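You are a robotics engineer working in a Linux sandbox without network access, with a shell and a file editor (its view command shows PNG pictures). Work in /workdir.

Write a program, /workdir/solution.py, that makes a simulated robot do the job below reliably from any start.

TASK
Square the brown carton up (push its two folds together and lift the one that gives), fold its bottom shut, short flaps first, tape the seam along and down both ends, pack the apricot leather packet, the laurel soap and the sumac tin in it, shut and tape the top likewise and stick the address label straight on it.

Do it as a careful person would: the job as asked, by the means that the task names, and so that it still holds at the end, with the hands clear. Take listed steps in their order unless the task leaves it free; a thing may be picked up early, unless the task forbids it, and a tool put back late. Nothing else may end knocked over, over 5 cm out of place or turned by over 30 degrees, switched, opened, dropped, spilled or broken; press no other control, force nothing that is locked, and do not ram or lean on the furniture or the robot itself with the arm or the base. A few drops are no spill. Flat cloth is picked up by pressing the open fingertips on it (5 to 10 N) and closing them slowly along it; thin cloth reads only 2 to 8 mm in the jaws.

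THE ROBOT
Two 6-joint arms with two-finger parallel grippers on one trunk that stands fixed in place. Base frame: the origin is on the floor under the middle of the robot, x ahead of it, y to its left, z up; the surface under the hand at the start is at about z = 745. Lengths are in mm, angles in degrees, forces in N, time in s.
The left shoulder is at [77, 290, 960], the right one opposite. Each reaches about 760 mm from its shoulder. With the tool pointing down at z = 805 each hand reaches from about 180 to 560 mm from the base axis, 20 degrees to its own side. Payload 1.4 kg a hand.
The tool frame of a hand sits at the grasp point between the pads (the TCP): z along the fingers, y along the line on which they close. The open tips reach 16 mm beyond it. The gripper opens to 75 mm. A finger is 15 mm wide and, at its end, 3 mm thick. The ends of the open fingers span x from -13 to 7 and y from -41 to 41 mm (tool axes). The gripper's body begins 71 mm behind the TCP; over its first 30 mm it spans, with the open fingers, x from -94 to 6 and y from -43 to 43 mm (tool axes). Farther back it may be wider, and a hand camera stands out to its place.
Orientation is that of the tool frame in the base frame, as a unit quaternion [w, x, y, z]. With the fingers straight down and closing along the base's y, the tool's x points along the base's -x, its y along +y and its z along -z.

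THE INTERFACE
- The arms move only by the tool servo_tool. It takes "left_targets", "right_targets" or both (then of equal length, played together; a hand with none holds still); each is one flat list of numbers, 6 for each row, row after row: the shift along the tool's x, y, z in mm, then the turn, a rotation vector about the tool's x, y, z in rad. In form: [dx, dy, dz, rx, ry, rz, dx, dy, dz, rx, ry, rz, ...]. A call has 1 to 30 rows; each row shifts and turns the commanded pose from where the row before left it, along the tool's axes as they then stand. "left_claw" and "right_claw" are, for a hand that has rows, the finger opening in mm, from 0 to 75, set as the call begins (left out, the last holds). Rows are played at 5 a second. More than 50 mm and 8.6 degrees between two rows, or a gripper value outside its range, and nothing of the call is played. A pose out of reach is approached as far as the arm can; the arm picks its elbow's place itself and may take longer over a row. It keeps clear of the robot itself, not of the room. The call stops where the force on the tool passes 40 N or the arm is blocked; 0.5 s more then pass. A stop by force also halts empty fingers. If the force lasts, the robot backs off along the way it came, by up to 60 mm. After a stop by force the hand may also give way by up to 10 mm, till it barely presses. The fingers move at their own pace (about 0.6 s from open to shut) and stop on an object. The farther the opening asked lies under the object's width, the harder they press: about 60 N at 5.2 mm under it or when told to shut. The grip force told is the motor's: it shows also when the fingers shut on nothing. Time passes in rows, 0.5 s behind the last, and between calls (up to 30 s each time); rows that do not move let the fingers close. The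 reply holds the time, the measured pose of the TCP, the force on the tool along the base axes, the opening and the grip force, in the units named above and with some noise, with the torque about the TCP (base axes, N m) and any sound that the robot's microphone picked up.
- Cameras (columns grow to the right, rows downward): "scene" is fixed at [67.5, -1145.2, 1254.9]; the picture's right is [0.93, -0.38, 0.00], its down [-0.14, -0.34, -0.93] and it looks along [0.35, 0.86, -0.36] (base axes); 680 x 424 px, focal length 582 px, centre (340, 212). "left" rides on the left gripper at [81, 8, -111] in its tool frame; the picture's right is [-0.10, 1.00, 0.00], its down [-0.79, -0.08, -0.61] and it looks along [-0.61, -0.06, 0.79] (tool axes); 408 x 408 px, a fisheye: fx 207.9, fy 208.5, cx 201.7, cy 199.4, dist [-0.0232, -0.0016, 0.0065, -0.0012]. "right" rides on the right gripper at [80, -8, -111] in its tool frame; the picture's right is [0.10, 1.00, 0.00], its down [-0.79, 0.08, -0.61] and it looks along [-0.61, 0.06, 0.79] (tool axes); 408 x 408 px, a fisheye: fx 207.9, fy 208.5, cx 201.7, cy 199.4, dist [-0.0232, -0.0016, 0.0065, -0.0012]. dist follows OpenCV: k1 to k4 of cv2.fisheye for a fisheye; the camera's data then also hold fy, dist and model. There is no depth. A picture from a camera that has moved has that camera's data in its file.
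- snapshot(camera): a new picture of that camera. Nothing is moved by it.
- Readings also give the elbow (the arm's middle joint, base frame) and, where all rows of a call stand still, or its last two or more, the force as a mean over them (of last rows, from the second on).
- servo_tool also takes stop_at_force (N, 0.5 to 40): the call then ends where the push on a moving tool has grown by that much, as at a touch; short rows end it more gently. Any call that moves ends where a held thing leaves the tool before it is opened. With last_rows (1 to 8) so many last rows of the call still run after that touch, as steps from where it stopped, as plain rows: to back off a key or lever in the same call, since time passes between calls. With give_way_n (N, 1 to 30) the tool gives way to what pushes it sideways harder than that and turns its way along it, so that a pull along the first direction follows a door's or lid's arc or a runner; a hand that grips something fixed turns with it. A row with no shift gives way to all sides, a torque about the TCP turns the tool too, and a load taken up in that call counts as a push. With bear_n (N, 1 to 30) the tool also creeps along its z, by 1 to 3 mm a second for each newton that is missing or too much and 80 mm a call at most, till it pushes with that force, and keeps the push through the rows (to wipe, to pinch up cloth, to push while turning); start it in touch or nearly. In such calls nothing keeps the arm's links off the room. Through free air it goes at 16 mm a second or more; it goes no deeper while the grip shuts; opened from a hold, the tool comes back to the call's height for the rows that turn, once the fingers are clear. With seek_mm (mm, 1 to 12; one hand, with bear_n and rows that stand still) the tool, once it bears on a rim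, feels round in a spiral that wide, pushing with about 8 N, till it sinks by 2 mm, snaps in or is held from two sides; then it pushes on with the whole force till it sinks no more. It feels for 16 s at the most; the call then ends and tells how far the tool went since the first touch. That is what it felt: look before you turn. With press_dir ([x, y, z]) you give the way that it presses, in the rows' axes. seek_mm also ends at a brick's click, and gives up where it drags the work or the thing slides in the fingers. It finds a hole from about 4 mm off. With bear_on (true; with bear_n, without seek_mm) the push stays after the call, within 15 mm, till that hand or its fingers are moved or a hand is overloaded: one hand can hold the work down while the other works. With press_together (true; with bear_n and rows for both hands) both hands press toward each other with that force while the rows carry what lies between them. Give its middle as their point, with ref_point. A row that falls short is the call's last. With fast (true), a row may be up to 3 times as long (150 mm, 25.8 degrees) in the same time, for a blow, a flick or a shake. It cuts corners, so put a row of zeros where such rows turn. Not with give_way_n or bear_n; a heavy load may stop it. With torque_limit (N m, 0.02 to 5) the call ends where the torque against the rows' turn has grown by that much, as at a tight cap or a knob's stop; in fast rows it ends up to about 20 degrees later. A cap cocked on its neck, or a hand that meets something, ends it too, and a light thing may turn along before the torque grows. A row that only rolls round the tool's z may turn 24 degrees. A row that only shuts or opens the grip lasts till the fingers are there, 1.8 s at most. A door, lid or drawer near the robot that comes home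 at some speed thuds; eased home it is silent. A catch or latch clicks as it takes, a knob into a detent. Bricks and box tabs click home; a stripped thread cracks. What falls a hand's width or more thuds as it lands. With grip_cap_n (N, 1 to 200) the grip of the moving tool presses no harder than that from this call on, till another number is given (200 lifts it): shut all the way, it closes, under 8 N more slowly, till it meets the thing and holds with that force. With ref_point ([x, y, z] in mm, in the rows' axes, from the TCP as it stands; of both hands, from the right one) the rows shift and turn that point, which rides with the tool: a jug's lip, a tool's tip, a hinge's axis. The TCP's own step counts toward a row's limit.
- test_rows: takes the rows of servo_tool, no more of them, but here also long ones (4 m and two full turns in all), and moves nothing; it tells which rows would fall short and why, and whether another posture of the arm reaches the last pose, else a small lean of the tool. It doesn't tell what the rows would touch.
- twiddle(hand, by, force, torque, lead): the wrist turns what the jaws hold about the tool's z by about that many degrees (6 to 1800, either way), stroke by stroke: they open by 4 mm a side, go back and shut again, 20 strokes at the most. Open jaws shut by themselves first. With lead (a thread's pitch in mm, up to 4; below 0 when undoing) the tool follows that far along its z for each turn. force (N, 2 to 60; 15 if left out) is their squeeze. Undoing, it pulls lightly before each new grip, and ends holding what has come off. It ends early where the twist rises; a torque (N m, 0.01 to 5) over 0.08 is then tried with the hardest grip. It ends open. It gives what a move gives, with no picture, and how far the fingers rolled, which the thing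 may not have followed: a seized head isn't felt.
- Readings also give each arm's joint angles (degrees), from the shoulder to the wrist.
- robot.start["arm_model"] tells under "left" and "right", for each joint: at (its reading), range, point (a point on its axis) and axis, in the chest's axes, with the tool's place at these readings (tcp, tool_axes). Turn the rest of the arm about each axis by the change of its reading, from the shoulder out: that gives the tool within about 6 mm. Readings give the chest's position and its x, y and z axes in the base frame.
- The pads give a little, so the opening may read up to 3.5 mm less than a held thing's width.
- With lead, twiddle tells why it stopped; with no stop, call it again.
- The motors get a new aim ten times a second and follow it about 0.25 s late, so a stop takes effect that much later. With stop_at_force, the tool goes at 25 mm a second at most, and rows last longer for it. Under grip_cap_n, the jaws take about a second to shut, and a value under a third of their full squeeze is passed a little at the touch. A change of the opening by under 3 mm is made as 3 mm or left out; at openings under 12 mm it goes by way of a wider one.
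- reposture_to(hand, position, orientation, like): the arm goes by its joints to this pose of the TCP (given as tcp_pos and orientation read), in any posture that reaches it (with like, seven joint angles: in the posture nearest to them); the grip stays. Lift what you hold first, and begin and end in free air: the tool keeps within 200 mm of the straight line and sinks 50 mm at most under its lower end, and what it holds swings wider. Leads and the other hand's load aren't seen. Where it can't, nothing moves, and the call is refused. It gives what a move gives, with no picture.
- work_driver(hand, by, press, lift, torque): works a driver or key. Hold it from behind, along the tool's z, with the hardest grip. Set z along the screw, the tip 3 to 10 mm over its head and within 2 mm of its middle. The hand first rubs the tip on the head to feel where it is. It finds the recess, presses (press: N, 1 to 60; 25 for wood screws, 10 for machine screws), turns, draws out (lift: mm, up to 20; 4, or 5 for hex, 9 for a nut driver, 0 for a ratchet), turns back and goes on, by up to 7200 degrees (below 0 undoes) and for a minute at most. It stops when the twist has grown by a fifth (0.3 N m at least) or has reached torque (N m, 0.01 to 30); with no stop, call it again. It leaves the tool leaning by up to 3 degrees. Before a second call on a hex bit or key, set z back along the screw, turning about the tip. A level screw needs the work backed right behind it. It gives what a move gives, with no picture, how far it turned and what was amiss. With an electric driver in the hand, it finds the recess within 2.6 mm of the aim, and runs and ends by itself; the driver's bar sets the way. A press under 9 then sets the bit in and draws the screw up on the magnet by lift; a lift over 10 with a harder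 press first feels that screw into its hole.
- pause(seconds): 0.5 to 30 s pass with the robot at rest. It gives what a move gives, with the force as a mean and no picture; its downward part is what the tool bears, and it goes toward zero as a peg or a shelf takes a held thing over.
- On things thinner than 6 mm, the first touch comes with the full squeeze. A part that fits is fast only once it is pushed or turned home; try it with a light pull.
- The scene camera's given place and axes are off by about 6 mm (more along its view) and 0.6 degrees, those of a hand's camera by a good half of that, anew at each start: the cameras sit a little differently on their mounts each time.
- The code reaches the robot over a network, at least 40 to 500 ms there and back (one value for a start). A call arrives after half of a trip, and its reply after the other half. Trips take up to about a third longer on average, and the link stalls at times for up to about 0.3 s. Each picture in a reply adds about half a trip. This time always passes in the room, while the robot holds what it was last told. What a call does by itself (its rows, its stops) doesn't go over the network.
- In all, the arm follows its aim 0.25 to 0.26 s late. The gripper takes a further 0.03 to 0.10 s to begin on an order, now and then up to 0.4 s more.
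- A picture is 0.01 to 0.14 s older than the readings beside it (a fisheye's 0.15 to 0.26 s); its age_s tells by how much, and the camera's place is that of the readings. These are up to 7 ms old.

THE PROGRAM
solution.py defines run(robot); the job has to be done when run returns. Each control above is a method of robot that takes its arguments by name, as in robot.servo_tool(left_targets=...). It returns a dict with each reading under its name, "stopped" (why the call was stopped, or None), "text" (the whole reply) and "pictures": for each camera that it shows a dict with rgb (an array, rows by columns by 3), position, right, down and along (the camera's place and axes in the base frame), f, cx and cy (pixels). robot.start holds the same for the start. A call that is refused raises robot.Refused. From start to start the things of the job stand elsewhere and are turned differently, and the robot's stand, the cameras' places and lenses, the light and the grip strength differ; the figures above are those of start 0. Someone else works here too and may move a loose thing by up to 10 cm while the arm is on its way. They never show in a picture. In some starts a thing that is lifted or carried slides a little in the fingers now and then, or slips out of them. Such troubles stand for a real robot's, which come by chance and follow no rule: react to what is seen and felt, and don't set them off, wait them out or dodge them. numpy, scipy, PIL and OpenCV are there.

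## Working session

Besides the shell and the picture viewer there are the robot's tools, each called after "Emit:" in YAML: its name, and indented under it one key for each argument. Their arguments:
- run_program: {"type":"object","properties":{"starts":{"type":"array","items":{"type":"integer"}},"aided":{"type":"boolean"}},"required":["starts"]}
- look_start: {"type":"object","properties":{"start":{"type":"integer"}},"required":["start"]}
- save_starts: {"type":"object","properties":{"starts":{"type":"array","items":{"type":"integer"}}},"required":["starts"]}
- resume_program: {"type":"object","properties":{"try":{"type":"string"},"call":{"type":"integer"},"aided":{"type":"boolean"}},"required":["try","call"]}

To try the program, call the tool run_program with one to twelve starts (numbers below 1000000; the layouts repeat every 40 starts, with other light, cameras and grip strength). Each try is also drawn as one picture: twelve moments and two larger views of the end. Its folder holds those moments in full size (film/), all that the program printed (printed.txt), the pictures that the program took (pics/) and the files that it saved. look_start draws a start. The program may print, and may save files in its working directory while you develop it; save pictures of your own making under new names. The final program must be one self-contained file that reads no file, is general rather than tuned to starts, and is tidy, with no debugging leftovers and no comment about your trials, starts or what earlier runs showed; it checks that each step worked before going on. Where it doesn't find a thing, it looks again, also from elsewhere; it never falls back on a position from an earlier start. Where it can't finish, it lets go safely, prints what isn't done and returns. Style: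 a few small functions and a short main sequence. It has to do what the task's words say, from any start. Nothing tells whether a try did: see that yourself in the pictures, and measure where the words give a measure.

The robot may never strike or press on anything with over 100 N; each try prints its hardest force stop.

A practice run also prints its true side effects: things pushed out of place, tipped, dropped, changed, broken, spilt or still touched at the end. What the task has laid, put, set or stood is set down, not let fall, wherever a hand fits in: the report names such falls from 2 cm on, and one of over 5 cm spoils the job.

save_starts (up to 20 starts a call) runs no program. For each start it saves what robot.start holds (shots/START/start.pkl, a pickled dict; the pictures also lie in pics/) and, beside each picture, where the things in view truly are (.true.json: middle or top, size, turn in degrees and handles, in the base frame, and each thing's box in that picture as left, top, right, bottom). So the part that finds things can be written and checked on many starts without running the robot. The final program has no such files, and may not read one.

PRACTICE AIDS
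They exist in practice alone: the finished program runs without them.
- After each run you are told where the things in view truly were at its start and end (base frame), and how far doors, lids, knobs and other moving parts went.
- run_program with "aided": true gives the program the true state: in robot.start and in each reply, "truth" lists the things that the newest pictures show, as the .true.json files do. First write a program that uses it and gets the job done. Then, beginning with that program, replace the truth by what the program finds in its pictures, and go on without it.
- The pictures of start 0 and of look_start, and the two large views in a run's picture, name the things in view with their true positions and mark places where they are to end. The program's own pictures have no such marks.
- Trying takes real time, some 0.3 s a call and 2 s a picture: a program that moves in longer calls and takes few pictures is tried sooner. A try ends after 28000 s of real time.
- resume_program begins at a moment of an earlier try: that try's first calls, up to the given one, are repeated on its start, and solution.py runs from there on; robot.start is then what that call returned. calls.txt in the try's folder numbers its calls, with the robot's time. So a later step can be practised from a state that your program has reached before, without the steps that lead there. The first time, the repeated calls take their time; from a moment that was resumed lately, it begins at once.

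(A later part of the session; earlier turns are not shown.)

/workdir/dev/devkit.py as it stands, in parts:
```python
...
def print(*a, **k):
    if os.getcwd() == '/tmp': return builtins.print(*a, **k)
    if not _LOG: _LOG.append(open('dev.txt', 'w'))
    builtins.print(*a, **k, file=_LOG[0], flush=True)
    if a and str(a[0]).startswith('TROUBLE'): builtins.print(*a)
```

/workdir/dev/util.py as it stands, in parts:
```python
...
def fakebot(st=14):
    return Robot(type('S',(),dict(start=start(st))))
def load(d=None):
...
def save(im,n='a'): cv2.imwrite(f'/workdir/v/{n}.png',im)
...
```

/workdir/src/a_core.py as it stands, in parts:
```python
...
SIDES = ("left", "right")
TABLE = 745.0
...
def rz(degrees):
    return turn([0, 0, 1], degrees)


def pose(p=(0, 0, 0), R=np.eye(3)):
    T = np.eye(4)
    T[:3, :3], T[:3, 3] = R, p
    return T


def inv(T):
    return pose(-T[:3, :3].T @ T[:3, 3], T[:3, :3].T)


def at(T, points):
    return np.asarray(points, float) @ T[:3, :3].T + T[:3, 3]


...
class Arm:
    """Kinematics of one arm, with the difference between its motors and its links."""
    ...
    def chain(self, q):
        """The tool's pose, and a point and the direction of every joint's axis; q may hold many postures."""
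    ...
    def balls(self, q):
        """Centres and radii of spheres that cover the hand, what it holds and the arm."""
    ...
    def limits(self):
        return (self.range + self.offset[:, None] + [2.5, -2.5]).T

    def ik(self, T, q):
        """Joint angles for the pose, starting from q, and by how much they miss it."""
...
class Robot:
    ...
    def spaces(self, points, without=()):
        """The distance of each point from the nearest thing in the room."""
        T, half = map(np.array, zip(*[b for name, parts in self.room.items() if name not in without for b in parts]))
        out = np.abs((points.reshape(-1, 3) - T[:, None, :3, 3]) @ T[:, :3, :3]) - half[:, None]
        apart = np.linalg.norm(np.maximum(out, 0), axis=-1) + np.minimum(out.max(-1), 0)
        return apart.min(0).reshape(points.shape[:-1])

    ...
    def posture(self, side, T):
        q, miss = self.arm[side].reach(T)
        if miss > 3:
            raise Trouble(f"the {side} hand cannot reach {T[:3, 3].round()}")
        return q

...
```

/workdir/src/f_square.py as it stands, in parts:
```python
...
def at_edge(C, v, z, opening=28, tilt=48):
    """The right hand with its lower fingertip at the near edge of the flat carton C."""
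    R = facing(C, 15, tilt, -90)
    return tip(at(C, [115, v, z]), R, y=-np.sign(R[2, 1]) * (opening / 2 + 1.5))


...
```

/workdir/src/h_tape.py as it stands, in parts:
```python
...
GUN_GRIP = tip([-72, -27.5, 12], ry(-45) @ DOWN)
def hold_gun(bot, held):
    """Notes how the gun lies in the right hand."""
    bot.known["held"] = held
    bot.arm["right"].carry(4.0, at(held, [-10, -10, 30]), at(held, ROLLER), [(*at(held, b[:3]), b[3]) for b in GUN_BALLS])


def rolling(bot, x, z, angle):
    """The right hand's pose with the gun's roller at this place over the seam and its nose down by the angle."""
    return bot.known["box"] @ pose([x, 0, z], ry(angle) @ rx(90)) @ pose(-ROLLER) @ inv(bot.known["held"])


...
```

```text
TROUBLE the near flap is not between the fingers ['fold_bottom', 'fold_short', 'hold_flap']

start 31: the program ran to its end; ended at 564 s after 270 calls; force stops 1, the hardest at 40 N; side effects: parcel is still touched; parcel left bottom is still touched; parcel front bottom is still touched; parcel gun is still touched; picture: runs/078_start31/film.png
truly, at the start (base frame, mm): apricot leather packet middle [342.0, 209.0, 760.0], turned -15.0 degrees; brown carton inside top [407.0, -6.0, 823.0], turned -97.0 degrees; laurel soap middle [383.0, -315.0, 766.0], turned -93.0 degrees; sumac tin middle [482.0, -325.0, 763.0], turned -97.0 degrees; address label middle [379.0, 342.0, 825.0], turned -15.0 degrees; brown carton back bottom flap middle [346.0, -150.0, 756.0], turned to 0.0 degrees (shut 90.0, open 0.0); brown carton left bottom flap middle [371.0, 34.0, 753.0], turned to 0.0 degrees (shut 90.0, open 0.0); brown carton back wall middle [439.0, -161.0, 756.0], turned to 178.0 degrees (shut 90.0, open 0.0); brown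 carton front bottom flap middle [363.0, -1.0, 747.0], turned to 0.0 degrees (shut 90.0, open 0.0); brown carton left wall middle [461.0, 23.0, 753.0], turned to 2.0 degrees (shut 90.0, open 0.0); label tray middle [367.0, 300.0, 751.0], turned -15.0 degrees; brown carton back top flap middle [532.0, -171.0, 756.0], turned to 0.0 degrees (shut 90.0, open 0.0); label feeder middle [387.0, 373.0, 787.0], turned -15.0 degrees; tape gun tray middle [437.0, -405.0, 751.0], turned -97.0 degrees; brown carton left top flap middle [550.0, 13.0, 753.0], turned to 0.0 degrees (shut 90.0, open 0.0); red tape gun middle [430.0, -449.0, 779.0], turned -7.0 degrees
truly, at the end (base frame, mm): brown carton middle [376.0, -140.0, 887.0], turned 15.0 degrees; apricot leather packet middle [342.0, 209.0, 760.0], turned -15.0 degrees; brown carton inside top [352.0, -75.0, 947.0], turned 15.0 degrees; laurel soap middle [383.0, -315.0, 766.0], turned -93.0 degrees; sumac tin middle [483.0, -325.0, 763.0], turned -97.0 degrees; address label middle [379.0, 342.0, 825.0], turned -15.0 degrees; brown carton left bottom flap middle [276.0, -92.0, 924.0], turned to 113.2 degrees (shut 90.0, open 0.0); brown carton front bottom flap middle [362.0, -127.0, 970.0], turned to 48.2 degrees (shut 90.0, open 0.0); red tape gun middle [488.0, -85.0, 1053.0], turned 22.0 degrees; brown carton left wall middle [245.0, -96.0, 884.0], turned to 92.4 degrees (shut 90.0, open 0.0); brown carton back bottom flap middle [327.0, -29.0, 993.0], turned to 29.6 degrees (shut 90.0, open 0.0); brown carton right bottom flap middle [420.0, -60.0, 958.0], turned to 88.8 degrees (shut 90.0, open 0.0); brown carton back wall middle [329.0, 5.0, 909.0], turned to 87.6 degrees (shut 90.0, open 0.0); brown carton left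 top flap middle [252.0, -80.0, 796.0], turned to 0.0 degrees (shut 90.0, open 0.0); brown carton back top flap middle [336.0, 21.0, 817.0], turned to 0.5 degrees (shut 90.0, open 0.0); tape gun tray middle [437.0, -405.0, 751.0], turned -97.0 degrees
truly, parts that move: brown carton back bottom flap turns from 90 (shut) to 0 (open) degrees: 0 at the start, -60.5 to 56.6 on the way, 29.6 at the end; brown carton left bottom flap turns from 90 (shut) to 0 (open) degrees: 0 at the start, 0 to 162 on the way, 113.2 at the end; brown carton back wall turns from 90 (shut) to 0 (open) degrees: 178 at the start, 45 to 178 on the way, 87.6 at the end; brown carton front bottom flap turns from 90 (shut) to 0 (open) degrees: 0 at the start, 0 to 90.4 on the way, 48.2 at the end; brown carton left wall turns from 90 (shut) to 0 (open) degrees: 2 at the start, 2 to 135 on the way, 92.4 at the end; brown carton back top flap turns from 90 (shut) to 0 (open) degrees: 0 at the start, -3.2 to 7.4 on the way, 0.5 at the end; brown carton left top flap turns from 90 (shut) to 0 (open) degrees: 0 at the start, 0 to 0 on the way, 0 at the end; brown carton front top flap turns from 90 (shut) to 0 (open) degrees: 0 at the start, -1.1 to 7.6 on the way, 0.4 at the end
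TROUBLE the roller has lost the far end ['tape_bottom', 'tape', 'tape_far_end', 'lay_tape']
```

```bash
cd /workdir; for s in 14 2; do echo "=== $s"; sed -n '/checkpoint survey/,/checkpoint push_folds/p' runs/078_start$s/dev.txt | cut -c1-170 | grep -v "^ *fit\|^checkp" | head -42; done
```

```text
=== 14
36  l [371.  73. 957.] e[0. 0. 0.] a0 P[-0.1  0.   0. ] w75 r [ 448. -175.  975.] e[0. 0. 0.] a0 P[-0.   0.2  0.4] w75
      soap[ 360 -362  766]y-90t0 B178 Bb0 Bt0 C[496 -23 747]y-90t0 Fb0 L2 Lb0 R2 Rb-0 Rt-0 acket[402 390 760]y-170t0 c tin[ 460 -366  763]y-94t0 eeder[433 222 787]y-170t0
flat [485.4 -32. ] -91.0 1.07 0.51
roomy [441.2 -35.8] -74.0 18 now 8
50 slid l [441.  -8. 776.] e[ 8. -1.  3.] a2 P[-2.6  0.  -3.4] w50 r [ 497. -215.  773.] e[3. 3. 0.] a1 P[ 1.1  0.  -4.3] w50
     Ft0 Lt0
flat [448.4 -35.5] -75.0 1.16 0.52
56  l [380.  18. 918.] e[-1.  1.  0.] a0 P[ 0.1 -0.   0.4] w0 r [ 476. -221.  926.] e[1. 0. 3.] a0 P[ 0.1 -0.1 -0.9] w0
     C[459 -26 747]y-74t0
z 4.6625790409192405 width 6.1
73 bent l [470. -87. 777.] e[9. 4. 9.] a3 P[ -1.2  -0.2 -18.9] w50 r [ 395. -171.  831.] e[ 9. -0.  1.] a6 P[ 3.2  1.8 -1.2] w3
     Bb-60 C[467 -23 747]y-71t0
deep 2.7
84 lifted l [376.  61. 772.] e[-3.  4.  6.] a1 P[  1.   -1.8 -10.8] w0 r [ 374. -132.  905.] e[-1. -4. -4.] a2 P[-0.7  1.8  3.1] w3
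     B139 Bb-43 C[465 -27 752]y-73t3 L41 R41
91  l [338. -39. 930.] e[ 1. -1. -0.] a0 P[ 0.1 -0.  -0.4] w0 r [ 398. -187.  936.] e[ 0.  1. -1.] a0 P[ 0.1 -0.  -0.3] w30
     B166 Bb-29 C[465 -28 747]y-72t0 L14 R14
98 16.63147805614128 l [416.  72. 766.] e[ 1. -1.  4.] a0 P[ 2.3 -6.7 -1. ] w0 r [ 533. -279.  791.] e[-0.  3. -2.] a1 P[-1.8  6.  -1.3] w0
     B164 C[465 -26 747]y-72t0 L16 R16
100 20 l [416.  72. 765.] e[ 0. -1.  3.] a0 P[ 2.9 -8.6 -1. ] w0 r [ 533. -275.  802.] e[-0.  5.  2.] a1 P[-2.1  7.6 -1.8] w0
     B159 C[466 -26 747]y-72t0 L21 R21
102 40 l [423.  48. 765.] e[-1.  3.  0.] a1 P[ 2.4 -7.2 -0.7] w0 r [ 535. -279.  843.] e[ 1.  6. -3.] a1 P[-1.5  5.3 -3.2] w0
     B142 C[474 -52 747]y-72t0 L39 R38
104 65 l [427.  30. 764.] e[-10.  26.   0.] a7 P[  3.5 -10.   -4.4] w0 r [ 527. -270.  875.] e[ -7.  10. -12.] a3 P[-0.6  2.8 -1.6] w0
     B125 C[477 -71 747]y-73t0 L55 R55
  call 105 STOP stopped in row 7 (left hand): the force on the tool passed its limit at 43 N (the readings are from after the stop); the commanded pose is now the measure
106 92 l [429.  23. 766.] e[0. 0. 0.] a0 P[0. 0. 0.] w0 r [ 526. -270.  892.] e[0. 0. 0.] a0 P[0. 0. 0.] w0
     B161 Bb-28 C[480 -86 747]y-74t0 L19 R19
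113 over l [410.  99. 942.] e[ 2. -0. -7.] a2 P[-2.6  2.3  1.8] w0 r [ 471. -146.  802.] e[-23.   6. -29.] a7 P[ 2.1 -1.9 -0.7] w0
     B159 C[ 503 -160  747]y-74t0 L21 R21 Rb2 c tin[ 466 -390  763]y-95t0
=== 2
36  l [385.  64. 958.] e[0. 0. 0.] a0 P[-0.   0.   0.2] w75 r [ 460. -164.  973.] e[0. 0. 0.] a0 P[ 0.1 -0.1 -0.2] w75
      soap[ 296 -395  766]y-81t0 B178 Bb0 Bt0 C[418 -53 747]y-91t0 Fb0 Ft0 L2 Lb0 R2 Rt-0 acket[303 278 760]y-106t0 c tin[ 396 -386  763]y-85t0 eeder[468 231 787]y-106t0 
flat [421.9 -61.2] -92.0 1.14 0.47
roomy [470.2 -43.1] -84.0 11 now -84
50 slid l [467. -14. 772.] e[ 1. -0. -0.] a1 P[ 1.5  0.8 -3.9] w50 r [ 488. -232.  773.] e[-3. -0.  0.] a0 P[ 1.7  0.4 -3.7] w50
     C[460 -36 747]y-83t0 Lt0 Rb-0
flat [464.4 -44. ] -84.0 1.15 0.48
56  l [413.  12. 916.] e[ 0.  0. -2.] a0 P[-0.3  0.2  1.1] w0 r [ 473. -231.  924.] e[1. 0. 0.] a0 P[ 0.1 -0.2 -0.2] w0
z 0.7021816352478254 width 5.6
73 bent l [ 473. -100.  778.] e[ 5.  1. 10.] a1 P[  0.3  -0.6 -21.1] w50 r [ 391. -172.  829.] e[ 9. -3.  3.] a6 P[ 4.8  2.7 -3. ] w4
     Bb-60 C[466 -36 747]y-81t0
deep 2.8
84 lifted l [404.  64. 762.] e[-6.  5. -3.] a2 P[ 0.7 -1.  -7.4] w0 r [ 388. -134.  912.] e[10. -9.  7.] a4 P[ 1.2  6.2 -0.9] w3
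     B143 Bb-31 C[461 -39 767]y-85t9 L37 Lb1 Lt-1 R37
91  l [347. -34. 931.] e[-1.  1. -0.] a0 P[-0.1  0.1  0.7] w0 r [ 391. -189.  934.] e[-1. -1. -2.] a0 P[0.1 0.1 0.5] w30
     B168 Bb-29 C[462 -44 747]y-80t0 L12 R12 Rt1
98 14.916893135001922 l [445.  61. 762.] e[-1. -3.  0.] a0 P[ 1.4 -6.6 -0.4] w0 r [ 512. -304.  787.] e[-0.  3. -1.] a1 P[-1.2  6.4 -0.4] w0
     B165 C[463 -43 747]y-80t0 L15 R15
100 20 l [444.  61. 761.] e[-2. -3. -0.] a0 P[ 1.7 -8.4  0.3] w0 r [ 512. -300.  800.] e[ 1.  3. -1.] a1 P[-1.5  8.1 -0.7] w0
     B160 C[462 -43 747]y-80t0 L20 R20
102 40 l [446.  35. 761.] e[-5.  2. -4.] a1 P[ 1.3 -6.6  1.7] w0 r [ 509. -304.  843.] e[-4.  5. -3.] a1 P[-1.   5.8 -0.8] w0
     B142 C[464 -70 747]y-81t0 L38 R38
104 65 l [453.   3. 761.] e[-4. 11. -3.] a2 P[ 0.8 -6.2  0.8] w0 r [ 508. -298.  881.] e[-3.  5. -6.] a2 P[-0.3  3.9 -1.5] w0
     B120 C[ 470 -107  747]y-81t0 L60 R60
  call 105 STOP stopped in row 7 (left hand): the force on the tool passed its limit at 40 N (the readings are from after the stop); the commanded pose is now the measure
106 92 l [463. -50. 760.] e[0. 0. 0.] a0 P[0. 0. 0.] w0 r [ 515. -296.  906.] e[0. 0. 0.] a0 P[0. 0. 0.] w0
     B99 C[ 482 -162  749]y-80t1 L81 R81
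112 over l [439.  90. 945.] e[-3. -0. -4.] a1 P[-1.5  2.   2.6] w0 r [ 485. -173.  843.] e[-6. -1. 12.] a2 P[ 4.  -0.6 -8.7] w0
     B45 C[ 483 -125  747]y-82t0 Ft1 L135 R135
```

```bash
cd /workdir; for s in 0 18 23 27; do echo "=== $s"; sed -n '/checkpoint survey/,/ 40 l /p' runs/078_start$s/dev.txt | cut -c1-150 | grep -v "^ *fit\|^checkp\|soap\|^[0-9]*  l" | head -24; done; for s in 4 5 6 16 19 31; do grep -h -A1 "lifted" runs/078_start$s/dev.txt | cut -c1-150; done
```

```text
=== 0
flat [394.6 -26.3] -81.0 1.17 0.51
roomy [404.5 -24.4] -66.0 9 now -87
50 slid l [392.   5. 774.] e[0. 1. 1.] a0 P[ 0.2 -0.1 -3.6] w50 r [ 466. -202.  773.] e[-15.  -4.   0.] a4 P[ 3.6  1.  -6.3] w50
     C[403 -15 747]y-68t0 Ft0 Rb-0
flat [401. -25.] -70.0 1.2 0.54
65 slid l [392.   5. 774.] e[0. 2. 1.] a0 P[ 0.3 -0.3 -4.6] w50 r [ 468. -203.  773.] e[-13.  -5.   0.] a3 P[ 3.5  1.2 -6.7] w50
     C[403 -14 747]y-67t0
flat [400.8 -25.3] -70.0 1.23 0.53
80 slid l [392.   4. 773.] e[-1.  1.  1.] a0 P[ 0.3 -0.1 -3.9] w50 r [ 467. -204.  773.] e[-14.  -6.   1.] a3 P[ 3.3  1.4 -5.8] w49
flat [401.7 -25. ] -69.0 1.18 0.52
95 slid l [394.   5. 774.] e[1. 1. 1.] a0 P[ 0.1 -0.3 -4.5] w50 r [ 469. -204.  773.] e[-12.  -6.   0.] a3 P[ 2.6  1.1 -4.8] w49
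flat [401.2 -24.7] -69.0 1.18 0.53
     C[404 -14 747]y-67t0
  call 107 STOP ["right hand out of reach, approached as far as the arm can: row 1 (row 1: the arm would meet the robot's body; short by 12.0 mm and 0
  call 108 STOP ["right hand out of reach, approached as far as the arm can: row 1 (row 1: the arm would meet the robot's body; short by 5.0 mm and 0.
  call 109 STOP ["right hand out of reach, approached as far as the arm can: row 1 (row 1: the arm would meet the robot's body; short by 21.0 mm and 1
z 38.1645518503326 width 0.0
118 bent l [416. -73. 776.] e[-3.  5. -4.] a2 P[ 0.5 -0.6 -4.9] w50 r [ 391. -158.  890.] e[37.  8. 26.] a9 P[ 1.1  1.4 -2.4] w0
deep 0.0
129 lifted l [321.  64. 770.] e[-1.  4.  5.] a1 P[  1.   -2.5 -12.1] w0 r [ 339. -120.  948.] e[1. 5. 6.] a2 P[-0.6 -0.4 -0.2] w0
     C[404 -13 747]y-67t0
     C[404 -13 747]y-66t0
143 3.6434085239792884 l [362.  71. 766.] e[  7. -11.   4.] a2 P[ 2.4 -5.5 -1.1] w0 r [ 508. -268.  760.] e[ 4. -0.  1.] a1 P[-2.4  6.5 -2. ] w0
     C[409 -21 747]y-67t0
=== 18
flat [439.4  -6.7] -91.0 1.09 0.48
roomy [440.3  34.2] -74.0 17 now -12
50 slid l [431.  61. 771.] e[-1. -3. -1.] a1 P[-0.4  2.3 -2.7] w50 r [ 488. -149.  772.] e[-6. -1. -0.] a1 P[ 1.8  1.  -4.1] w50
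     C[443  32 747]y-76t0 R2
flat [432.4  28. ] -76.0 1.2 0.53
65 slid l [428.  62. 771.] e[-4. -2. -1.] a1 P[ 1.   1.2 -3.2] w50 r [ 487. -151.  772.] e[-6. -3. -0.] a1 P[ 2.1  1.1 -4.1] w50
flat [435.4  30.2] -74.0 1.13 0.54
z 2.7226235064854336 width 5.5
88 bent l [454. -27. 773.] e[ 5. -2.  5.] a1 P[ -0.   -0.3 -20.6] w49 r [ 383. -108.  828.] e[ 7. -2. -0.] a6 P[ 3.8  2.7 -2.7] w4
     Bb-60 C[450  36 747]y-72t0
deep 2.7
99 lifted l [353. 130. 761.] e[-11.   8.  -4.] a3 P[ 0.7 -1.1 -7.1] w0 r [373. -83. 900.] e[ 10. -19.  -6.] a5 P[ 2.8 12.1 -2.9] w3
     B162 Bb-27 C[443  35 787]y-76t15 Ft2 L18 R18
     B178 Bb-28 C[444  30 747]y-70t0 L2 Lt-1 R2
113 4.367434429786866 l [394. 128. 762.] e[ 4. -5.  1.] a1 P[ 1.8 -5.5  1.1] w0 r [ 524. -219.  760.] e[-2.  2. -1.] a1 P[-3.3  6.3  2.2] w0
     C[443  28 747]y-70t0 Ft1
115 20 l [393. 130. 762.] e[ 2. -4.  0.] a1 P[ 2.9 -7.8  0.3] w0 r [ 521. -214.  797.] e[-3.  1. -3.] a1 P[-3.9  8.2  1.6] w0
     B169 C[442  29 751]y-70t2 L11 R11
117 40 l [397. 113. 762.] e[-4.  8. -2.] a2 P[ 2.5 -7.8 -0.1] w0 r [ 525. -221.  842.] e[-1. -2. -5.] a1 P[-2.9  6.8 -0.1] w0
=== 23
flat [441.9 -56.7] -118.0 1.16 0.54
roomy [474.9  19.7] -90.0 10 now -224
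50 slid l [471.  49. 770.] e[-4. -1. -2.] a1 P[ 0.9  1.9 -4. ] w50 r [ 464. -173.  773.] e[-9. -3.  1.] a2 P[ 2.9  1.1 -5.8] w50
     Bb0 Rb0
flat [455.1  15.5] -86.0 1.16 0.54
     C[459  11 747]y-86t0
z 2.695312012941031 width 5.7
73 bent l [465. -40. 773.] e[8. 1. 5.] a2 P[ -0.3  -0.4 -20.2] w50 r [ 377. -107.  830.] e[ 9. -1.  2.] a6 P[ 4.7  2.2 -3.2] w4
     Bb-61 C[467  14 747]y-84t0 Fb1
deep 2.5
84 lifted l [397. 127. 761.] e[-7.  7. -4.] a2 P[ 0.7 -1.1 -7.2] w0 r [364. -90. 883.] e[ -1. -28. -24.] a8 P[ 5.  12.3 -2.7] w3
     B167 Bb-35 C[457  11 780]y-89t12 L13 Lt-1 R13
     B178 Bb-29 C[457   7 747]y-84t0 Fb0 L2 R2 Rb1 label[376 243 825]y94t0
98 4.564009087743931 l [438. 119. 762.] e[ 1. -5.  1.] a0 P[ 1.1 -6.3 -0.7] w0 r [ 487. -253.  761.] e[ 2. -0. -0.] a1 P[-0.8  7.1 -1.1] w0
100 20 l [437. 121. 762.] e[ 0. -3.  1.] a0 P[ 1.4 -8.6 -0.9] w0 r [ 484. -248.  797.] e[-0. -3. -4.] a0 P[-1.5  9.7  0.7] w0
102 40 l [436. 105. 762.] e[-3. 11. -3.] a2 P[ 0.9 -8.5 -0.6] w0 r [ 482. -257.  840.] e[-3. -6. -6.] a2 P[-1.1  7.9  0. ] w0
=== 27
flat [392.    7.5] -99.0 1.34 0.52
roomy [417.4   9.6] -68.0 20 now -135
50 slid l [407.  35. 775.] e[ 2. -2.  3.] a1 P[ 1.2  0.2 -5. ] w50 r [ 483. -164.  774.] e[-7.  2.  2.] a2 P[ 2.9  0.1 -5.9] w50
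     e gun[ 452 -466  779]y7t0
flat [402.    6.2] -68.0 1.29 0.51
65 slid l [406.  38. 774.] e[0. 0. 2.] a0 P[ 2.  -0.1 -5.7] w50 r [ 491. -166.  775.] e[1. 0. 2.] a0 P[ 1.7  0.5 -5. ] w50
flat [415.6   9.4] -67.0 1.3 0.52
z 5.220788791724999 width 6.3
88 bent l [441. -41. 776.] e[5. 2. 8.] a2 P[ -0.7  -0.3 -19.7] w50 r [ 383. -135.  831.] e[ 9. -1. -0.] a6 P[ 3.5  3.1 -2.2] w3
     Bb-60 Rb-0
deep 2.5
99 lifted l [330.  96. 773.] e[-3.  4.  8.] a1 P[  1.6  -3.  -14.1] w0 r [356. -98. 903.] e[ 0. -5. -6.] a2 P[-0.6  3.4  1.5] w2
     B137 Bb-43 L43 eeder[653 301 787]y-88t0
     B166 Bb-28 C[419  -1 747]y-65t0 L14
113 16.520617164828444 l [362. 112. 765.] e[-3.  4.  3.] a1 P[ 3.5 -7.  -1.5] w0 r [ 534. -222.  788.] e[-2.  3. -4.] a0 P[-3.1  5.7 -0.4] w0
     B164 C[417   4 747]y-65t0 L16
115 20 l [362. 112. 764.] e[-3.  3.  3.] a1 P[ 4.6 -9.  -2.3] w0 r [ 533. -219.  799.] e[-2.  4. -2.] a1 P[-3.4  7.4 -1.3] w0
     B160 C[417   3 747]y-65t0 L20
117 40 l [375.  87. 764.] e[-4.  5. -1.] a1 P[ 3.  -6.5  0.8] w0 r [ 536. -224.  844.] e[-1.  3. -2.] a1 P[-2.6  5.3 -1.2] w0
84 lifted l [407. 117. 771.] e[-3.  3.  6.] a1 P[ 1.2 -1.5 -9.9] w0 r [379. -78. 895.] e[-1. -9. -9.] a3 P[-1.6  1.8  4.1] w3
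     B143 Bb-43 C[471   8 753]y-84t3 L37 R37
84 lifted l [395.  83. 762.] e[-6.  9. -3.] a2 P[ 0.5 -1.7 -8.8] w0 r [ 395. -120.  911.] e[12. -9.  6.] a5 P[-1.7  3.9  1.9] w2
     B148 Bb-30 C[466 -30 772]y-81t11 Ft3 L32 Lt-1 R32
84 lifted l [366.  28. 773.] e[-3.  4.  8.] a1 P[  1.3  -2.3 -11.4] w0 r [ 364. -165.  902.] e[-1. -4. -5.] a3 P[0.2 3.  2.4] w3
     B139 Bb-43 C[432 -70 752]y-75t3 L41 R41
84 lifted l [369.  99. 762.] e[-9.  7. -3.] a2 P[ 0.7 -1.  -7.4] w0 r [ 387. -111.  903.] e[ 12. -17.  -2.] a6 P[ 1.3  9.4 -0.8] w3
     B158 Bb-28 C[448 -12 783]y-78t14 Ft2 L22 Lb1 Lt-1 R22
84 lifted l [331.  53. 764.] e[-8.  6. -1.] a2 P[ 0.9 -0.8 -7.2] w0 r [ 366. -149.  913.] e[ 16. -11.   5.] a6 P[-0.   8.1 -1.4] w3
     B152 Bb-27 C[422 -31 780]y-70t13 Ft2 L28 Lt-1 R28
84 lifted l [399. 125. 770.] e[-5.  2.  5.] a1 P[ 1.1 -1.1 -9.2] w0 r [372. -75. 888.] e[ -2. -14. -14.] a4 P[0.2 4.7 2.1] w3
     B148 Bb-43 C[476  12 755]y-85t5 L32
```

```bash
cd /workdir/dev; cat > s37.py <<'E'
from util import *
def state(ck):
    d=pickle.load(open(f'/workdir/runs/{ck}.pkl','rb')); g=fakebot(0); g.room=d['room']; g.known=d['known']
    for s in SIDES: g.arm[s].__dict__.update(d['arms'][s])
    return g
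if __name__=='__main__':
  for st in (0,6,27,19):
    g=state(f'078_start{st}/ck_lay_out'); C=g.known['carton']; a=g.arm['right']; a.width=28
    for z in (45,12,-2):
        q=g.posture('right',at_edge(C,-143,z)); c,r=a.balls(q); d=g.spaces(c,[n for n in g.room if n!='trunk'])[0]-r; k=d.argmin()
        print(st,z,q.round(),k,len(r),c[0,k].round(),r[k],d[k].round())
E
python3 s37.py; grep STOP ../runs/078_start0/dev.txt | cut -c1-230
```

```text
0 45 [  3.  10. 171. -44.  66.  66.] 0 36 [ 188. -170.  881.] 23.0 0.0
0 12 [  3.  28. 170. -62.  66.  66.] 0 36 [ 188. -170.  848.] 23.0 0.0
0 -2 [  3.  36. 170. -68.  66.  66.] 0 36 [ 188. -170.  834.] 23.0 0.0
6 45 [ -5.  13. 168. -43.  65.  65.] 0 36 [ 212. -190.  881.] 23.0 24.0
6 12 [ -5.  29. 168. -59.  65.  65.] 0 36 [ 212. -190.  848.] 23.0 24.0
6 -2 [ -5.  36. 167. -65.  65.  65.] 25 36 [ 194. -311.  931.] 38.0 16.0
27 45 [ 11.  15. 165. -44.  70.  71.] 0 36 [ 208. -143.  881.] 23.0 20.0
27 12 [ 11.  29. 165. -59.  70.  71.] 0 36 [ 208. -143.  848.] 23.0 20.0
27 -2 [ 11.  36. 164. -64.  70.  71.] 0 36 [ 208. -143.  834.] 23.0 20.0
19 45 [ -1.  12. 169. -43.  65.  65.] 0 36 [ 200. -179.  881.] 23.0 12.0
19 12 [ -1.  29. 168. -60.  65.  65.] 0 36 [ 200. -179.  848.] 23.0 12.0
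19 -2 [ -1.  36. 168. -66.  65.  65.] 0 36 [ 200. -179.  834.] 23.0 12.0
  call 107 STOP ["right hand out of reach, approached as far as the arm can: row 1 (row 1: the arm would meet the robot's body; short by 12.0 mm and 0.0 degrees)"]
  call 108 STOP ["right hand out of reach, approached as far as the arm can: row 1 (row 1: the arm would meet the robot's body; short by 5.0 mm and 0.0 degrees)"]
  call 109 STOP ["right hand out of reach, approached as far as the arm can: row 1 (row 1: the arm would meet the robot's body; short by 21.0 mm and 1.0 degrees)"]
  call 150 STOP stopped in row 7 (left hand): the force on the tool passed its limit at 47 N (the readings are from after the stop); the commanded pose is now the measured one
  call 153 STOP stopped in row 3 (left hand): the force on the tool passed its limit at 41 N (the readings are from after the stop); the commanded pose is now the measured one
```

```bash
cd /workdir; for s in 2 31; do echo "=== $s"; sed -n '/checkpoint push_folds/,$p' runs/078_start$s/dev.txt | cut -c1-190 | grep -v "^checkp\|^[0-9]*  l" | tail -62; done
```

```text
=== 2
     B92 C[ 482 -126  747]y-82t0 L88 R88
grip 2.8
      fit [131, 133, 135, 137] [-3.  -6.1  0.2  1.9 -2.  -1.8  5.3  0.7  1.7] 0.43
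     B93 Bb-30 Bt-1 C[ 393 -156  876]y15t90 L87 R87
8:-8 23:-11 38:1 53:14 68:6 83:-1 98:11 98:6 113:5 128:1 143:-1 158:-1 158:-2 161 free l [437. -82. 883.] e[-4. -2. -3.] a1 P[ 0.4  0.2 -0.3] w2 r [412. -82. 987.] e[-6.  4.  5.] a3 P[ 1.1 -
     C[ 386 -159  876]y16t90 Ft-0 Lb5 Rb120
15:8 31:3 47:4 63:2 79:-1 95:-3 110:-4 126:-6 142:-6 158:-5 158:-7 186 free l [ 305. -104.  883.] e[ 1. -3. -0.] a1 P[-0.5  2.3  1.7] w2 r [325. -93. 984.] e[-6.  2.  4.] a2 P[ 1.  -0.7 -1.1
     Bb-31 Bt1 C[ 385 -157  876]y15t90 Lb96 Rb88
12:-0 27:5 43:3 59:0 74:-2 90:-2 90:-2 201 free l [ 380. -105.  942.] e[-1. -0.  0.] a1 P[-1.   2.1  1.2] w2 r [ 374. -120. 1026.] e[-3.  1.  5.] a2 P[ 1.9  2.3 -6.3] w28
     Bb-30 Bt2 C[ 384 -155  877]y15t90 Fb53
-19:-15 -4:-16 12:-10 27:-1 43:4 59:13 74:20 90:-0 90:-0 220 free l [ 364.  -49. 1016.] e[-2.  2. -5.] a1 P[-2.3  2.9  5.2] w28 r [ 399. -164.  932.] e[-4.  2.  1.] a2 P[ 0.3 -0.1 -1.8] w70
     Bb53 C[ 383 -156  876]y16t90 Ft2 Rb89
      fit [224, 226, 228, 230] [-13.   -1.    1.7   0.3  -0.8   3.    0.    1.1  -0.3] 0.43
0.4250493618334913 [97.8 94.8 55.1 53.7] 86.6883724318766
     Bt-0
      fit [232, 234] [-4.7  2.6  3.9  3.7] 0.59
gun [ 403.  -508.8  748.7] 4.0 1.3 0.59
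slid [ 0.1 -0.8]
slid [0.4 2.4]
      fit [254] [ 3.2  1.3 -0.5  2.2] 0.56
255 [138   4  73] [128.    8.6   6.2] [ 0.8 -0.  -1.9]
256 [138   4  73] [137.4   2.2   4.7] [ 1.   0.2 -2.1]
257 [126   4  76] [118.7   1.7   9.4] [-1.4 -0.  -2.1]
258 [126   4  76] [119.8   1.6   6.3] [-1.6 -0.3 -1.7]
259 [116.8   4.   76. ] [116.1   1.6   9.7] [-5.5 -0.4 -2.1]
260 [116.8   4.   76. ] [117.    1.7   9.3] [-5.2 -0.2 -2.9]
261 [116.8  26.   72. ] [114.3  -4.   27.6] [-4.9  0.3 -2.8]
262 [116.8  26.   72. ] [114.8  -5.7  27.8] [-4.4  1.3 -3.9]
  call 263 heard: rip
263 [116.8  46.   68. ] [112.   -4.7  45. ] [-4.1  1.4 -3.3]
264 [116.8  46.   68. ] [111.8  -3.8  44.8] [-4.1  1.8 -3.7]
265 far l [ 293. -108.  939.] e[-1. -1.  1.] a1 P[  2.3   0.8 -22.5] w74 r [481. -58. 925.] e[-4. -3. -2.] a1 P[-4.4  0.6 -3.7] w22
      soap[ 296 -396  766]y-81t0 Bb90 Bt2 C[ 382 -153  876]y16t90 Fb90 Ft-0 Rb90 e gun[ 473  -56 1067]y20t91
266 [119.8  52.   65. ] [113.4  -1.1  50.3] [ 0.8  1.7 -3.8]
267 [121.8  76.   64. ] [112.8   4.2  77.1] [ 2.8  2.  -5. ]
268 [96.3 80.  65. ] [87.9  4.1 83.4] [ 2.4  1.8 -5.1]
269 [96.3 80.  65. ] [94.5  1.5 80.3] [ 2.7  1.9 -5.3]
270 [96.3 71.  65. ] [90.2  0.  74.5] [ 2.2  1.8 -7. ]
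  call 271 heard: rip
271 [96.3 74.5 65. ] [87.1  0.9 75.6] [  0.9   1.5 -11. ]
  call 272 heard: rip
272 [68.3 74.5 66. ] [57.2 -0.  76.1] [  0.2   1.5 -12.9]
slid [0.7 1.9]
  call 276 heard: rip, rip
276 [40.  74.5 50. ] [29.5 -0.9 74.3] [  4.2   3.1 -13.6]
  call 277 heard: rip, rip
277 [-30.   74.5  42. ] [-39.9  -4.3  72.5] [ 12.9   9.4 -21.8]
  call 278 heard: rip, rip
278 [-101.    74.5   42. ] [-109.9   -2.6   71.9] [ 22.7  17.8 -34.7]
  call 282 heard: rip
282 [-108.   75.   41.] [-120.4    0.7   72.2] [ 26.4  18.5 -31. ]
283 [-130.   73.   40.] [-130.9   -2.8   85.9] [ 81.7  60.8 -89.3]
284 [-130.   54.   39.] [-136.3    7.4   69.7] [ 83.2  63.2 -87.9]
  call 285 STOP ['right hand out of reach, approached as far as the arm can: row 3 (row 3: joint 4 at its end (1 is at the shoulder); short by 7.0 mm and 1.0 degrees)']
TROUBLE the tape gun is stuck ['tape_bottom', 'tape', 'tape_near_end', 'roll']
286 trouble l [403. -72. 932.] e[-3.  2. -8.] a1 P[ -1.6   1.9 -19.2] w75 r [ 247. -121.  955.] e[ 5.  1. 12.] a3 P[ 52.5  68.7 -74.6] w22
     Bt1 C[ 383 -155  876]y16t90 Ft1 e gun[ 173 -144 1070]y18t90
=== 31
     B94 C[496 -67 747]y-84t0 L86 R86
grip 2.9
      fit [133, 135, 137, 139] [-5.  -1.8 -0.4 -0.1 -0.2 -1.6  4.4  2.  -1.4] 0.43
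     B95 Bb-29 C[ 402 -164  876]y12t90 L85 R85
8:-5 23:-11 38:1 53:13 68:6 83:4 98:19 98:17 98:17 98:2 113:-0 128:5 143:5 158:-1 158:-1 165 free l [436. -67. 879.] e[-4.  3. -4.] a1 P[-2.2  1.7  4. ] w3 r [414. -69. 984.] e[-3.  6.  4.] 
     B93 Bt1 C[ 399 -166  876]y11t90 L87 Lb4 R87 Rb121
14:6 30:1 46:5 62:2 78:1 94:-3 110:-1 126:-3 142:-6 158:-6 158:-6 191 free l [308. -92. 880.] e[ 3. -1. -1.] a1 P[-0.3 -1.8 -3. ] w3 r [330. -83. 984.] e[-3.  3.  5.] a3 P[ 0.8 -0.5 -3.2] w0
     Bb-27 Bt-0 C[ 404 -162  876]y12t90 Lb99 Rb86
9:0 25:1 41:-0 57:-2 74:-2 90:-1 90:-1 206 free l [381. -92. 937.] e[ 1.  4. -3.] a0 P[ 1.1 -3.2 -3.6] w3 r [ 373. -110. 1019.] e[-2.  2. -0.] a3 P[ 0.9  0.6 -3.9] w28
     Bt2 C[ 403 -158  877]y11t90 Fb53 Ft-1
-17:-14 -1:-15 14:-4 29:2 44:7 60:14 75:20 90:24 90:22 225 free l [ 373.  -44. 1018.] e[ 1.  1. -1.] a1 P[-0.8  0.8  0.7] w28 r [ 401. -159.  929.] e[ 2.  3. -0.] a2 P[-0.2  0.1 -2.7] w70
     Bb30 C[ 407 -160  876]y13t90 Ft1 Lb98 Rb88
      fit [229, 231, 233, 235] [ 0.7  3.   1.1 -1.1  3.  -5.2  3.  -1.3 -1.6] 0.4
0.3970751389686567 [89.6 97.8 52.7 52.4] 88.38145157890479
     Bt-1
      fit [237, 239] [-4.5 -0.8 -1.   1.4] 0.58
gun [ 464.2 -434.4  746.4] -6.0 1.31 0.58
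slid [ 0.6 -0.6]
slid [ 0.5 -0.7]
      fit [259] [ 0.9 -6.3 -6.5 -9. ] 0.62
260 [138   4  73] [130.7  10.5   3. ] [ 0.9 -0.2 -1.8]
261 [138   4  73] [139.6   3.3   5.5] [ 0.6 -0.4 -1.7]
262 [126   4  76] [109.6   3.6   0.8] [-0.5 -0.4 -1.6]
263 [126   4  76] [110.1   0.1   3.5] [-0.7 -0.5 -1.3]
264 [107.1   4.   76. ] [96.8  7.8 12. ] [-4.5 -0.8 -3. ]
265 [107.1   4.   76. ] [95.9  9.4 10.6] [-4.4 -1.5 -3. ]
266 [107.1  26.   72. ] [91.5 -2.5 24.9] [-4.2 -1.5 -1.7]
267 [107.1  26.   72. ] [91.4 -2.1 26.3] [-4.  -0.9 -2.6]
268 [107.1  46.   68. ] [85.  -2.1 42.8] [-3.4 -0.7 -2.4]
269 [107.1  46.   68. ] [85.  -1.8 45.4] [-3.4 -0.3 -3. ]
TROUBLE the roller has lost the far end ['tape_bottom', 'tape', 'tape_far_end', 'lay_tape']
270 trouble l [ 284. -131.  925.] e[-21. -34.  -9.] a11 P[  2.9   5.7 -14.4] w75 r [466. -73. 911.] e[-24.  14.  -3.] a6 P[-3.3 -0.8 -3. ] w22
     B88 Bt0 C[ 376 -140  887]y15t81 Fb48 L92 Lb113 Rb89 c tin[ 483 -325  763]y-97t0 e gun[ 488  -85 1053]y22t95
```

```bash
cd /workdir/dev; cat > s38.py <<'E'
from s37 import *
V,arms,log=load('078_start2'); a=arms['right']; print(a.range, a.offset)
d=pickle.load(open('/workdir/runs/078_start2/ck_fold_bottom.pkl','rb')); print(d['known']['box'][:3,3])
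for n,name,r in log:
    if n in (272,276,277,278,282,283,284,285):
        q=np.array(r['right_joint angles'])[Arm.JOINTS]; F,p,dd=a.chain(q+a.offset)
        hb=at(F,[b[:3] for b in a.load]); seg=np.linspace(p[1],p[2],30); seg2=np.linspace(p[2],p[3],30)
        print(n,q,'F',r['right_wrist_force'],'handle end',hb[-1].round(),'to upper',np.linalg.norm(hb[:,None]-seg,axis=-1).min().round(),'fore',np.linalg.norm(hb[:,None]-seg2,axis=-1).min().round(),'cam',at(F,[81,-8,-111]).round(),np.linalg.norm(at(F,[81,-8,-111])-seg,axis=-1).min().round(), 'j5',np.linalg.norm(p[4]-seg,axis=-1).min().round())
print(p.round())
E
python3 s38.py; python3 -c "
from util import *
im=cv2.imread('/workdir/runs/078_start2/film.png'); print(im.shape); h=im.shape[0]; save(cv2.resize(im[int(h*.6):],None,fx=.75,fy=.75,interpolation=cv2.INTER_AREA))"
```

```text
[[-148.  173.]
 [ -88.  118.]
 [   2.  175.]
 [ -88.   88.]
 [   2.  178.]
 [-118.  118.]] [-0.9  0.1 -0.2 -1.2 -0.2 -0.5]
[369.  -85.1 877.7]
272 [13.   9.8 80.  69.9 43.3 84.6] F [-3.1, 0.7, 1.5] handle end [ 352.  -99. 1224.] to upper 295.0 fore 150.0 cam [ 326. -115. 1258.] 267.0 j5 309.0
276 [ 11.7 -16.4 114.9  45.4  42.   84.5] F [1.6, -0.1, 4.7] handle end [ 260. -125. 1189.] to upper 296.0 fore 148.0 cam [ 225. -143. 1213.] 265.0 j5 311.0
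277 [  7.7 -41.1 133.6  46.7  39.2  80.7] F [1.2, 0.2, 2.9] handle end [ 165. -153. 1164.] to upper 247.0 fore 145.0 cam [ 127. -171. 1183.] 225.0 j5 260.0
278 [  0.4 -55.7 135.3  66.8  34.7  71.6] F [0.7, 1.9, 1.0] handle end [  97. -170. 1162.] to upper 216.0 fore 140.0 cam [  60. -189. 1181.] 200.0 j5 226.0
282 [ -0.2 -58.9 135.8  68.7  33.8  72.2] F [-1.4, 1.6, -7.3] handle end [  86. -171. 1163.] to upper 214.0 fore 138.0 cam [  48. -189. 1182.] 201.0 j5 222.0
283 [-13.1 -58.1 132.7  86.6  27.1  48.4] F [-1.0, -0.3, -7.0] handle end [  61. -180. 1161.] to upper 184.0 fore 122.0 cam [  23. -199. 1177.] 164.0 j5 207.0
284 [-12.  -63.  138.4  83.9  26.   51. ] F [-1.0, -0.6, -1.4] handle end [  54. -178. 1143.] to upper 179.0 fore 122.0 cam [  15. -198. 1158.] 160.0 j5 189.0
285 [-14.3 -59.4 135.9  86.5  26.   45.7] F [0.5, -0.8, -5.4] handle end [  59. -181. 1149.] to upper 175.0 fore 120.0 cam [  20. -200. 1163.] 154.0 j5 195.0
[[  60. -300.  924.]
 [  79. -305.  964.]
 [-140. -246. 1099.]
 [  76. -304. 1215.]
 [ 135. -320. 1157.]
 [ 112. -281. 1130.]]
(1000, 1280, 3)
```

View /workdir/v/a.png

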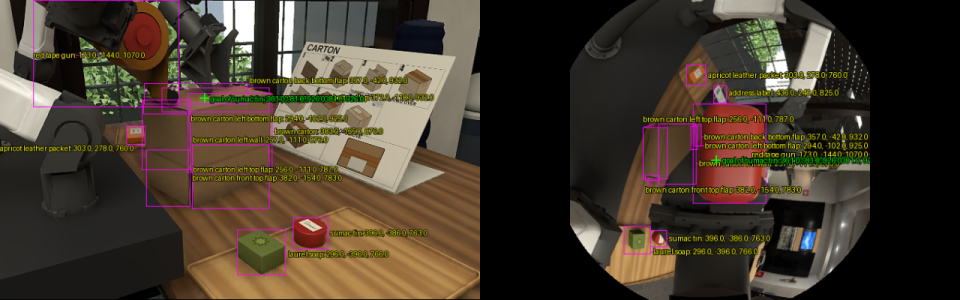

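```bash
cd /workdir/dev; cat > s39.py <<'E'
from s37 import *
g=fakebot(14); hold_gun(g,inv(GUN_GRIP)); a=g.arm['right']; lo,hi=a.limits()
def scan(B,path):
    g.known['box']=B; q=np.array([20,20,60,70,60,90.]); out=[]
    for x,z,al in path:
        q,miss=a.ik(rolling(g,x,z,al),q); m=np.minimum(q-lo,hi-q); p=a.chain(q)[1]
        out.append((m.min()-miss,f'{x}j{m.argmin()+1}',np.hypot(*(p[3,:2]-[60,-300]))))
    return out
if __name__=='__main__':
  for h,near in ((130.5,39),(130.5,45),(59.3,39),(59.3,45)):
    far=[(160,10,66),(138,4,73),(126,4,76),(122,46,68),(125,76,64),(96,80,65)]
    nr=[(40,71,52),(-30,71,near+5),(-101,71,near+3),(-130,70,near+1),(-145,70,near+1),(-145,50,near),(-125,50,near),(-125,14,near+1),(-145,110,50)]
    print('h',h,'alpha',near)
    for dy in (-32,-24,-17,-10):
        row=[]
        for d in ((380,395,410,425,440) if h>100 else (410,430,450,470,490)):
            B=pose([60+d*np.cos(np.radians(34)),-300+d*np.sin(np.radians(34)),TABLE+h],rz(34+dy))
            o=scan(B,far+nr); f=min(o[:6]); n=min(o[6:]); row.append(f'{d}:{f[0]:3.0f} {f[1]:5s}/{n[0]:3.0f} {n[1]:6s} r{min(x[2] for x in o):3.0f}|')
        print(dy,*row)
E
python3 s39.py
```

```text
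h 130.5 alpha 39
-32 380: 13 96j6 /-109 -145j6 r  1| 395: 12 96j6 /-83 -145j6 r  7| 410: 11 96j6 /-66 -145j6 r 15| 425: 10 96j6 /-53 -145j6 r 25| 440:  9 96j6 /-43 -145j6 r 36|
-24 380: 15 126j4/-27 -145j6 r  4| 395: 13 126j4/ -4 -145j6 r 11| 410: 10 126j4/  2 -145j6 r  1| 425:  5 126j4/  3 -145j6 r  0| 440:-17 126j4/  5 -145j6 r 11|
-17 380:  4 126j4/-96 -145j4 r 32| 395: -3 126j4/  3 -145j4 r 22| 410:-39 126j4/ 10 -145j4 r 15| 425:-521 96j2 /-580 -145j2 r456| 440:-28 126j4/ 20 -145j4 r 30|
-10 380:-505 96j2 /-603 -145j2 r438| 395:-506 96j2 /-587 -145j2 r452| 410:-65 126j4/-57 -145j4 r107| 425:-516 96j2 /-563 -145j2 r427| 440:-60 96j4 /  1 -145j4 r 99|
h 130.5 alpha 45
-32 380: 13 96j6 /-86 -145j6 r  0| 395: 12 96j6 /-69 -145j6 r 10| 410: 11 96j6 /-58 -145j6 r 22| 425: 10 96j6 /-49 -145j6 r 34| 440:  9 96j6 /-42 -145j6 r 47|
-24 380: 15 126j4/  4 -145j6 r  2| 395: 13 126j4/  5 -145j6 r  7| 410: 10 126j4/  5 -145j6 r  4| 425:  5 126j4/  5 -145j6 r 19| 440:-17 126j4/  6 -145j6 r 34|
-17 380:  4 126j4/-27 -145j4 r 40| 395: -3 126j4/  3 -145j4 r 34| 410:-39 126j4/ 10 -145j4 r 37| 425:-521 96j2 /-583 -145j2 r456| 440:-28 126j4/ 20 -145j4 r 56|
-10 380:-505 96j2 /-596 -145j2 r438| 395:-506 96j2 /-583 -145j2 r452| 410:-65 126j4/-54 -145j4 r114| 425:-516 96j2 /-564 -145j2 r427| 440:-60 96j4 /  1 -145j4 r115|
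h 59.3 alpha 39
-32 410: 11 96j6 /-66 -145j6 r 15| 430: 10 96j6 /-49 -145j6 r 29| 450:  9 96j6 /-38 -145j6 r 44| 470:  8 96j6 /-33 -145j6 r 61| 490:  7 96j6 /-30 -145j6 r 79|
-24 410: 20 96j6 /-10 -145j2 r  1| 430: 19 96j6 / -2 -125j3 r  1| 450: 18 96j6 /  0 -125j3 r 21| 470: 11 126j4/  2 -125j3 r 41| 490:  1 126j6/  4 -125j3 r 61|
-17 410: 17 126j4/  5 -125j3 r 15| 430: 12 126j4/  4 -125j3 r 23| 450:  3 126j4/  4 -125j3 r 37| 470: -6 126j4/  6 -125j3 r 54| 490:-472 96j2 /-513 -145j2 r485|
-10 410:  3 126j4/  2 -145j4 r107| 430:-20 126j4/ 12 -145j4 r102| 450:-447 125j2/-491 -145j2 r500| 470:-21 126j4/ 15 -125j3 r105| 490:-37 126j4/ 16 -125j3 r115|
h 59.3 alpha 45
-32 410: 11 96j6 /-58 -145j6 r 22| 430: 10 96j6 /-46 -145j6 r 38| 450:  9 96j6 /-38 -145j6 r 56| 470:  8 96j6 /-33 -145j6 r 75| 490:  7 96j6 /-30 -145j6 r 94|
-24 410: 20 96j6 /  5 -145j6 r  4| 430: 19 96j6 /  5 -145j6 r 24| 450: 18 96j6 /  6 -145j6 r 44| 470: 11 126j4/  6 -145j6 r 64| 490:  1 126j6/  6 -145j6 r 84|
-17 410: 17 126j4/ 11 -125j3 r 37| 430: 12 126j4/ 11 -125j3 r 49| 450:  3 126j4/ 12 -125j3 r 64| 470: -6 126j4/ 14 -125j3 r 81| 490:-472 96j2 /-514 -145j2 r485|
-10 410:  3 126j4/  2 -145j4 r114| 430:-20 126j4/ 12 -145j4 r113| 450:-447 125j2/-493 -145j2 r500| 470:-21 126j4/ 22 -125j3 r127| 490:-37 126j4/ 24 -125j3 r140|
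```

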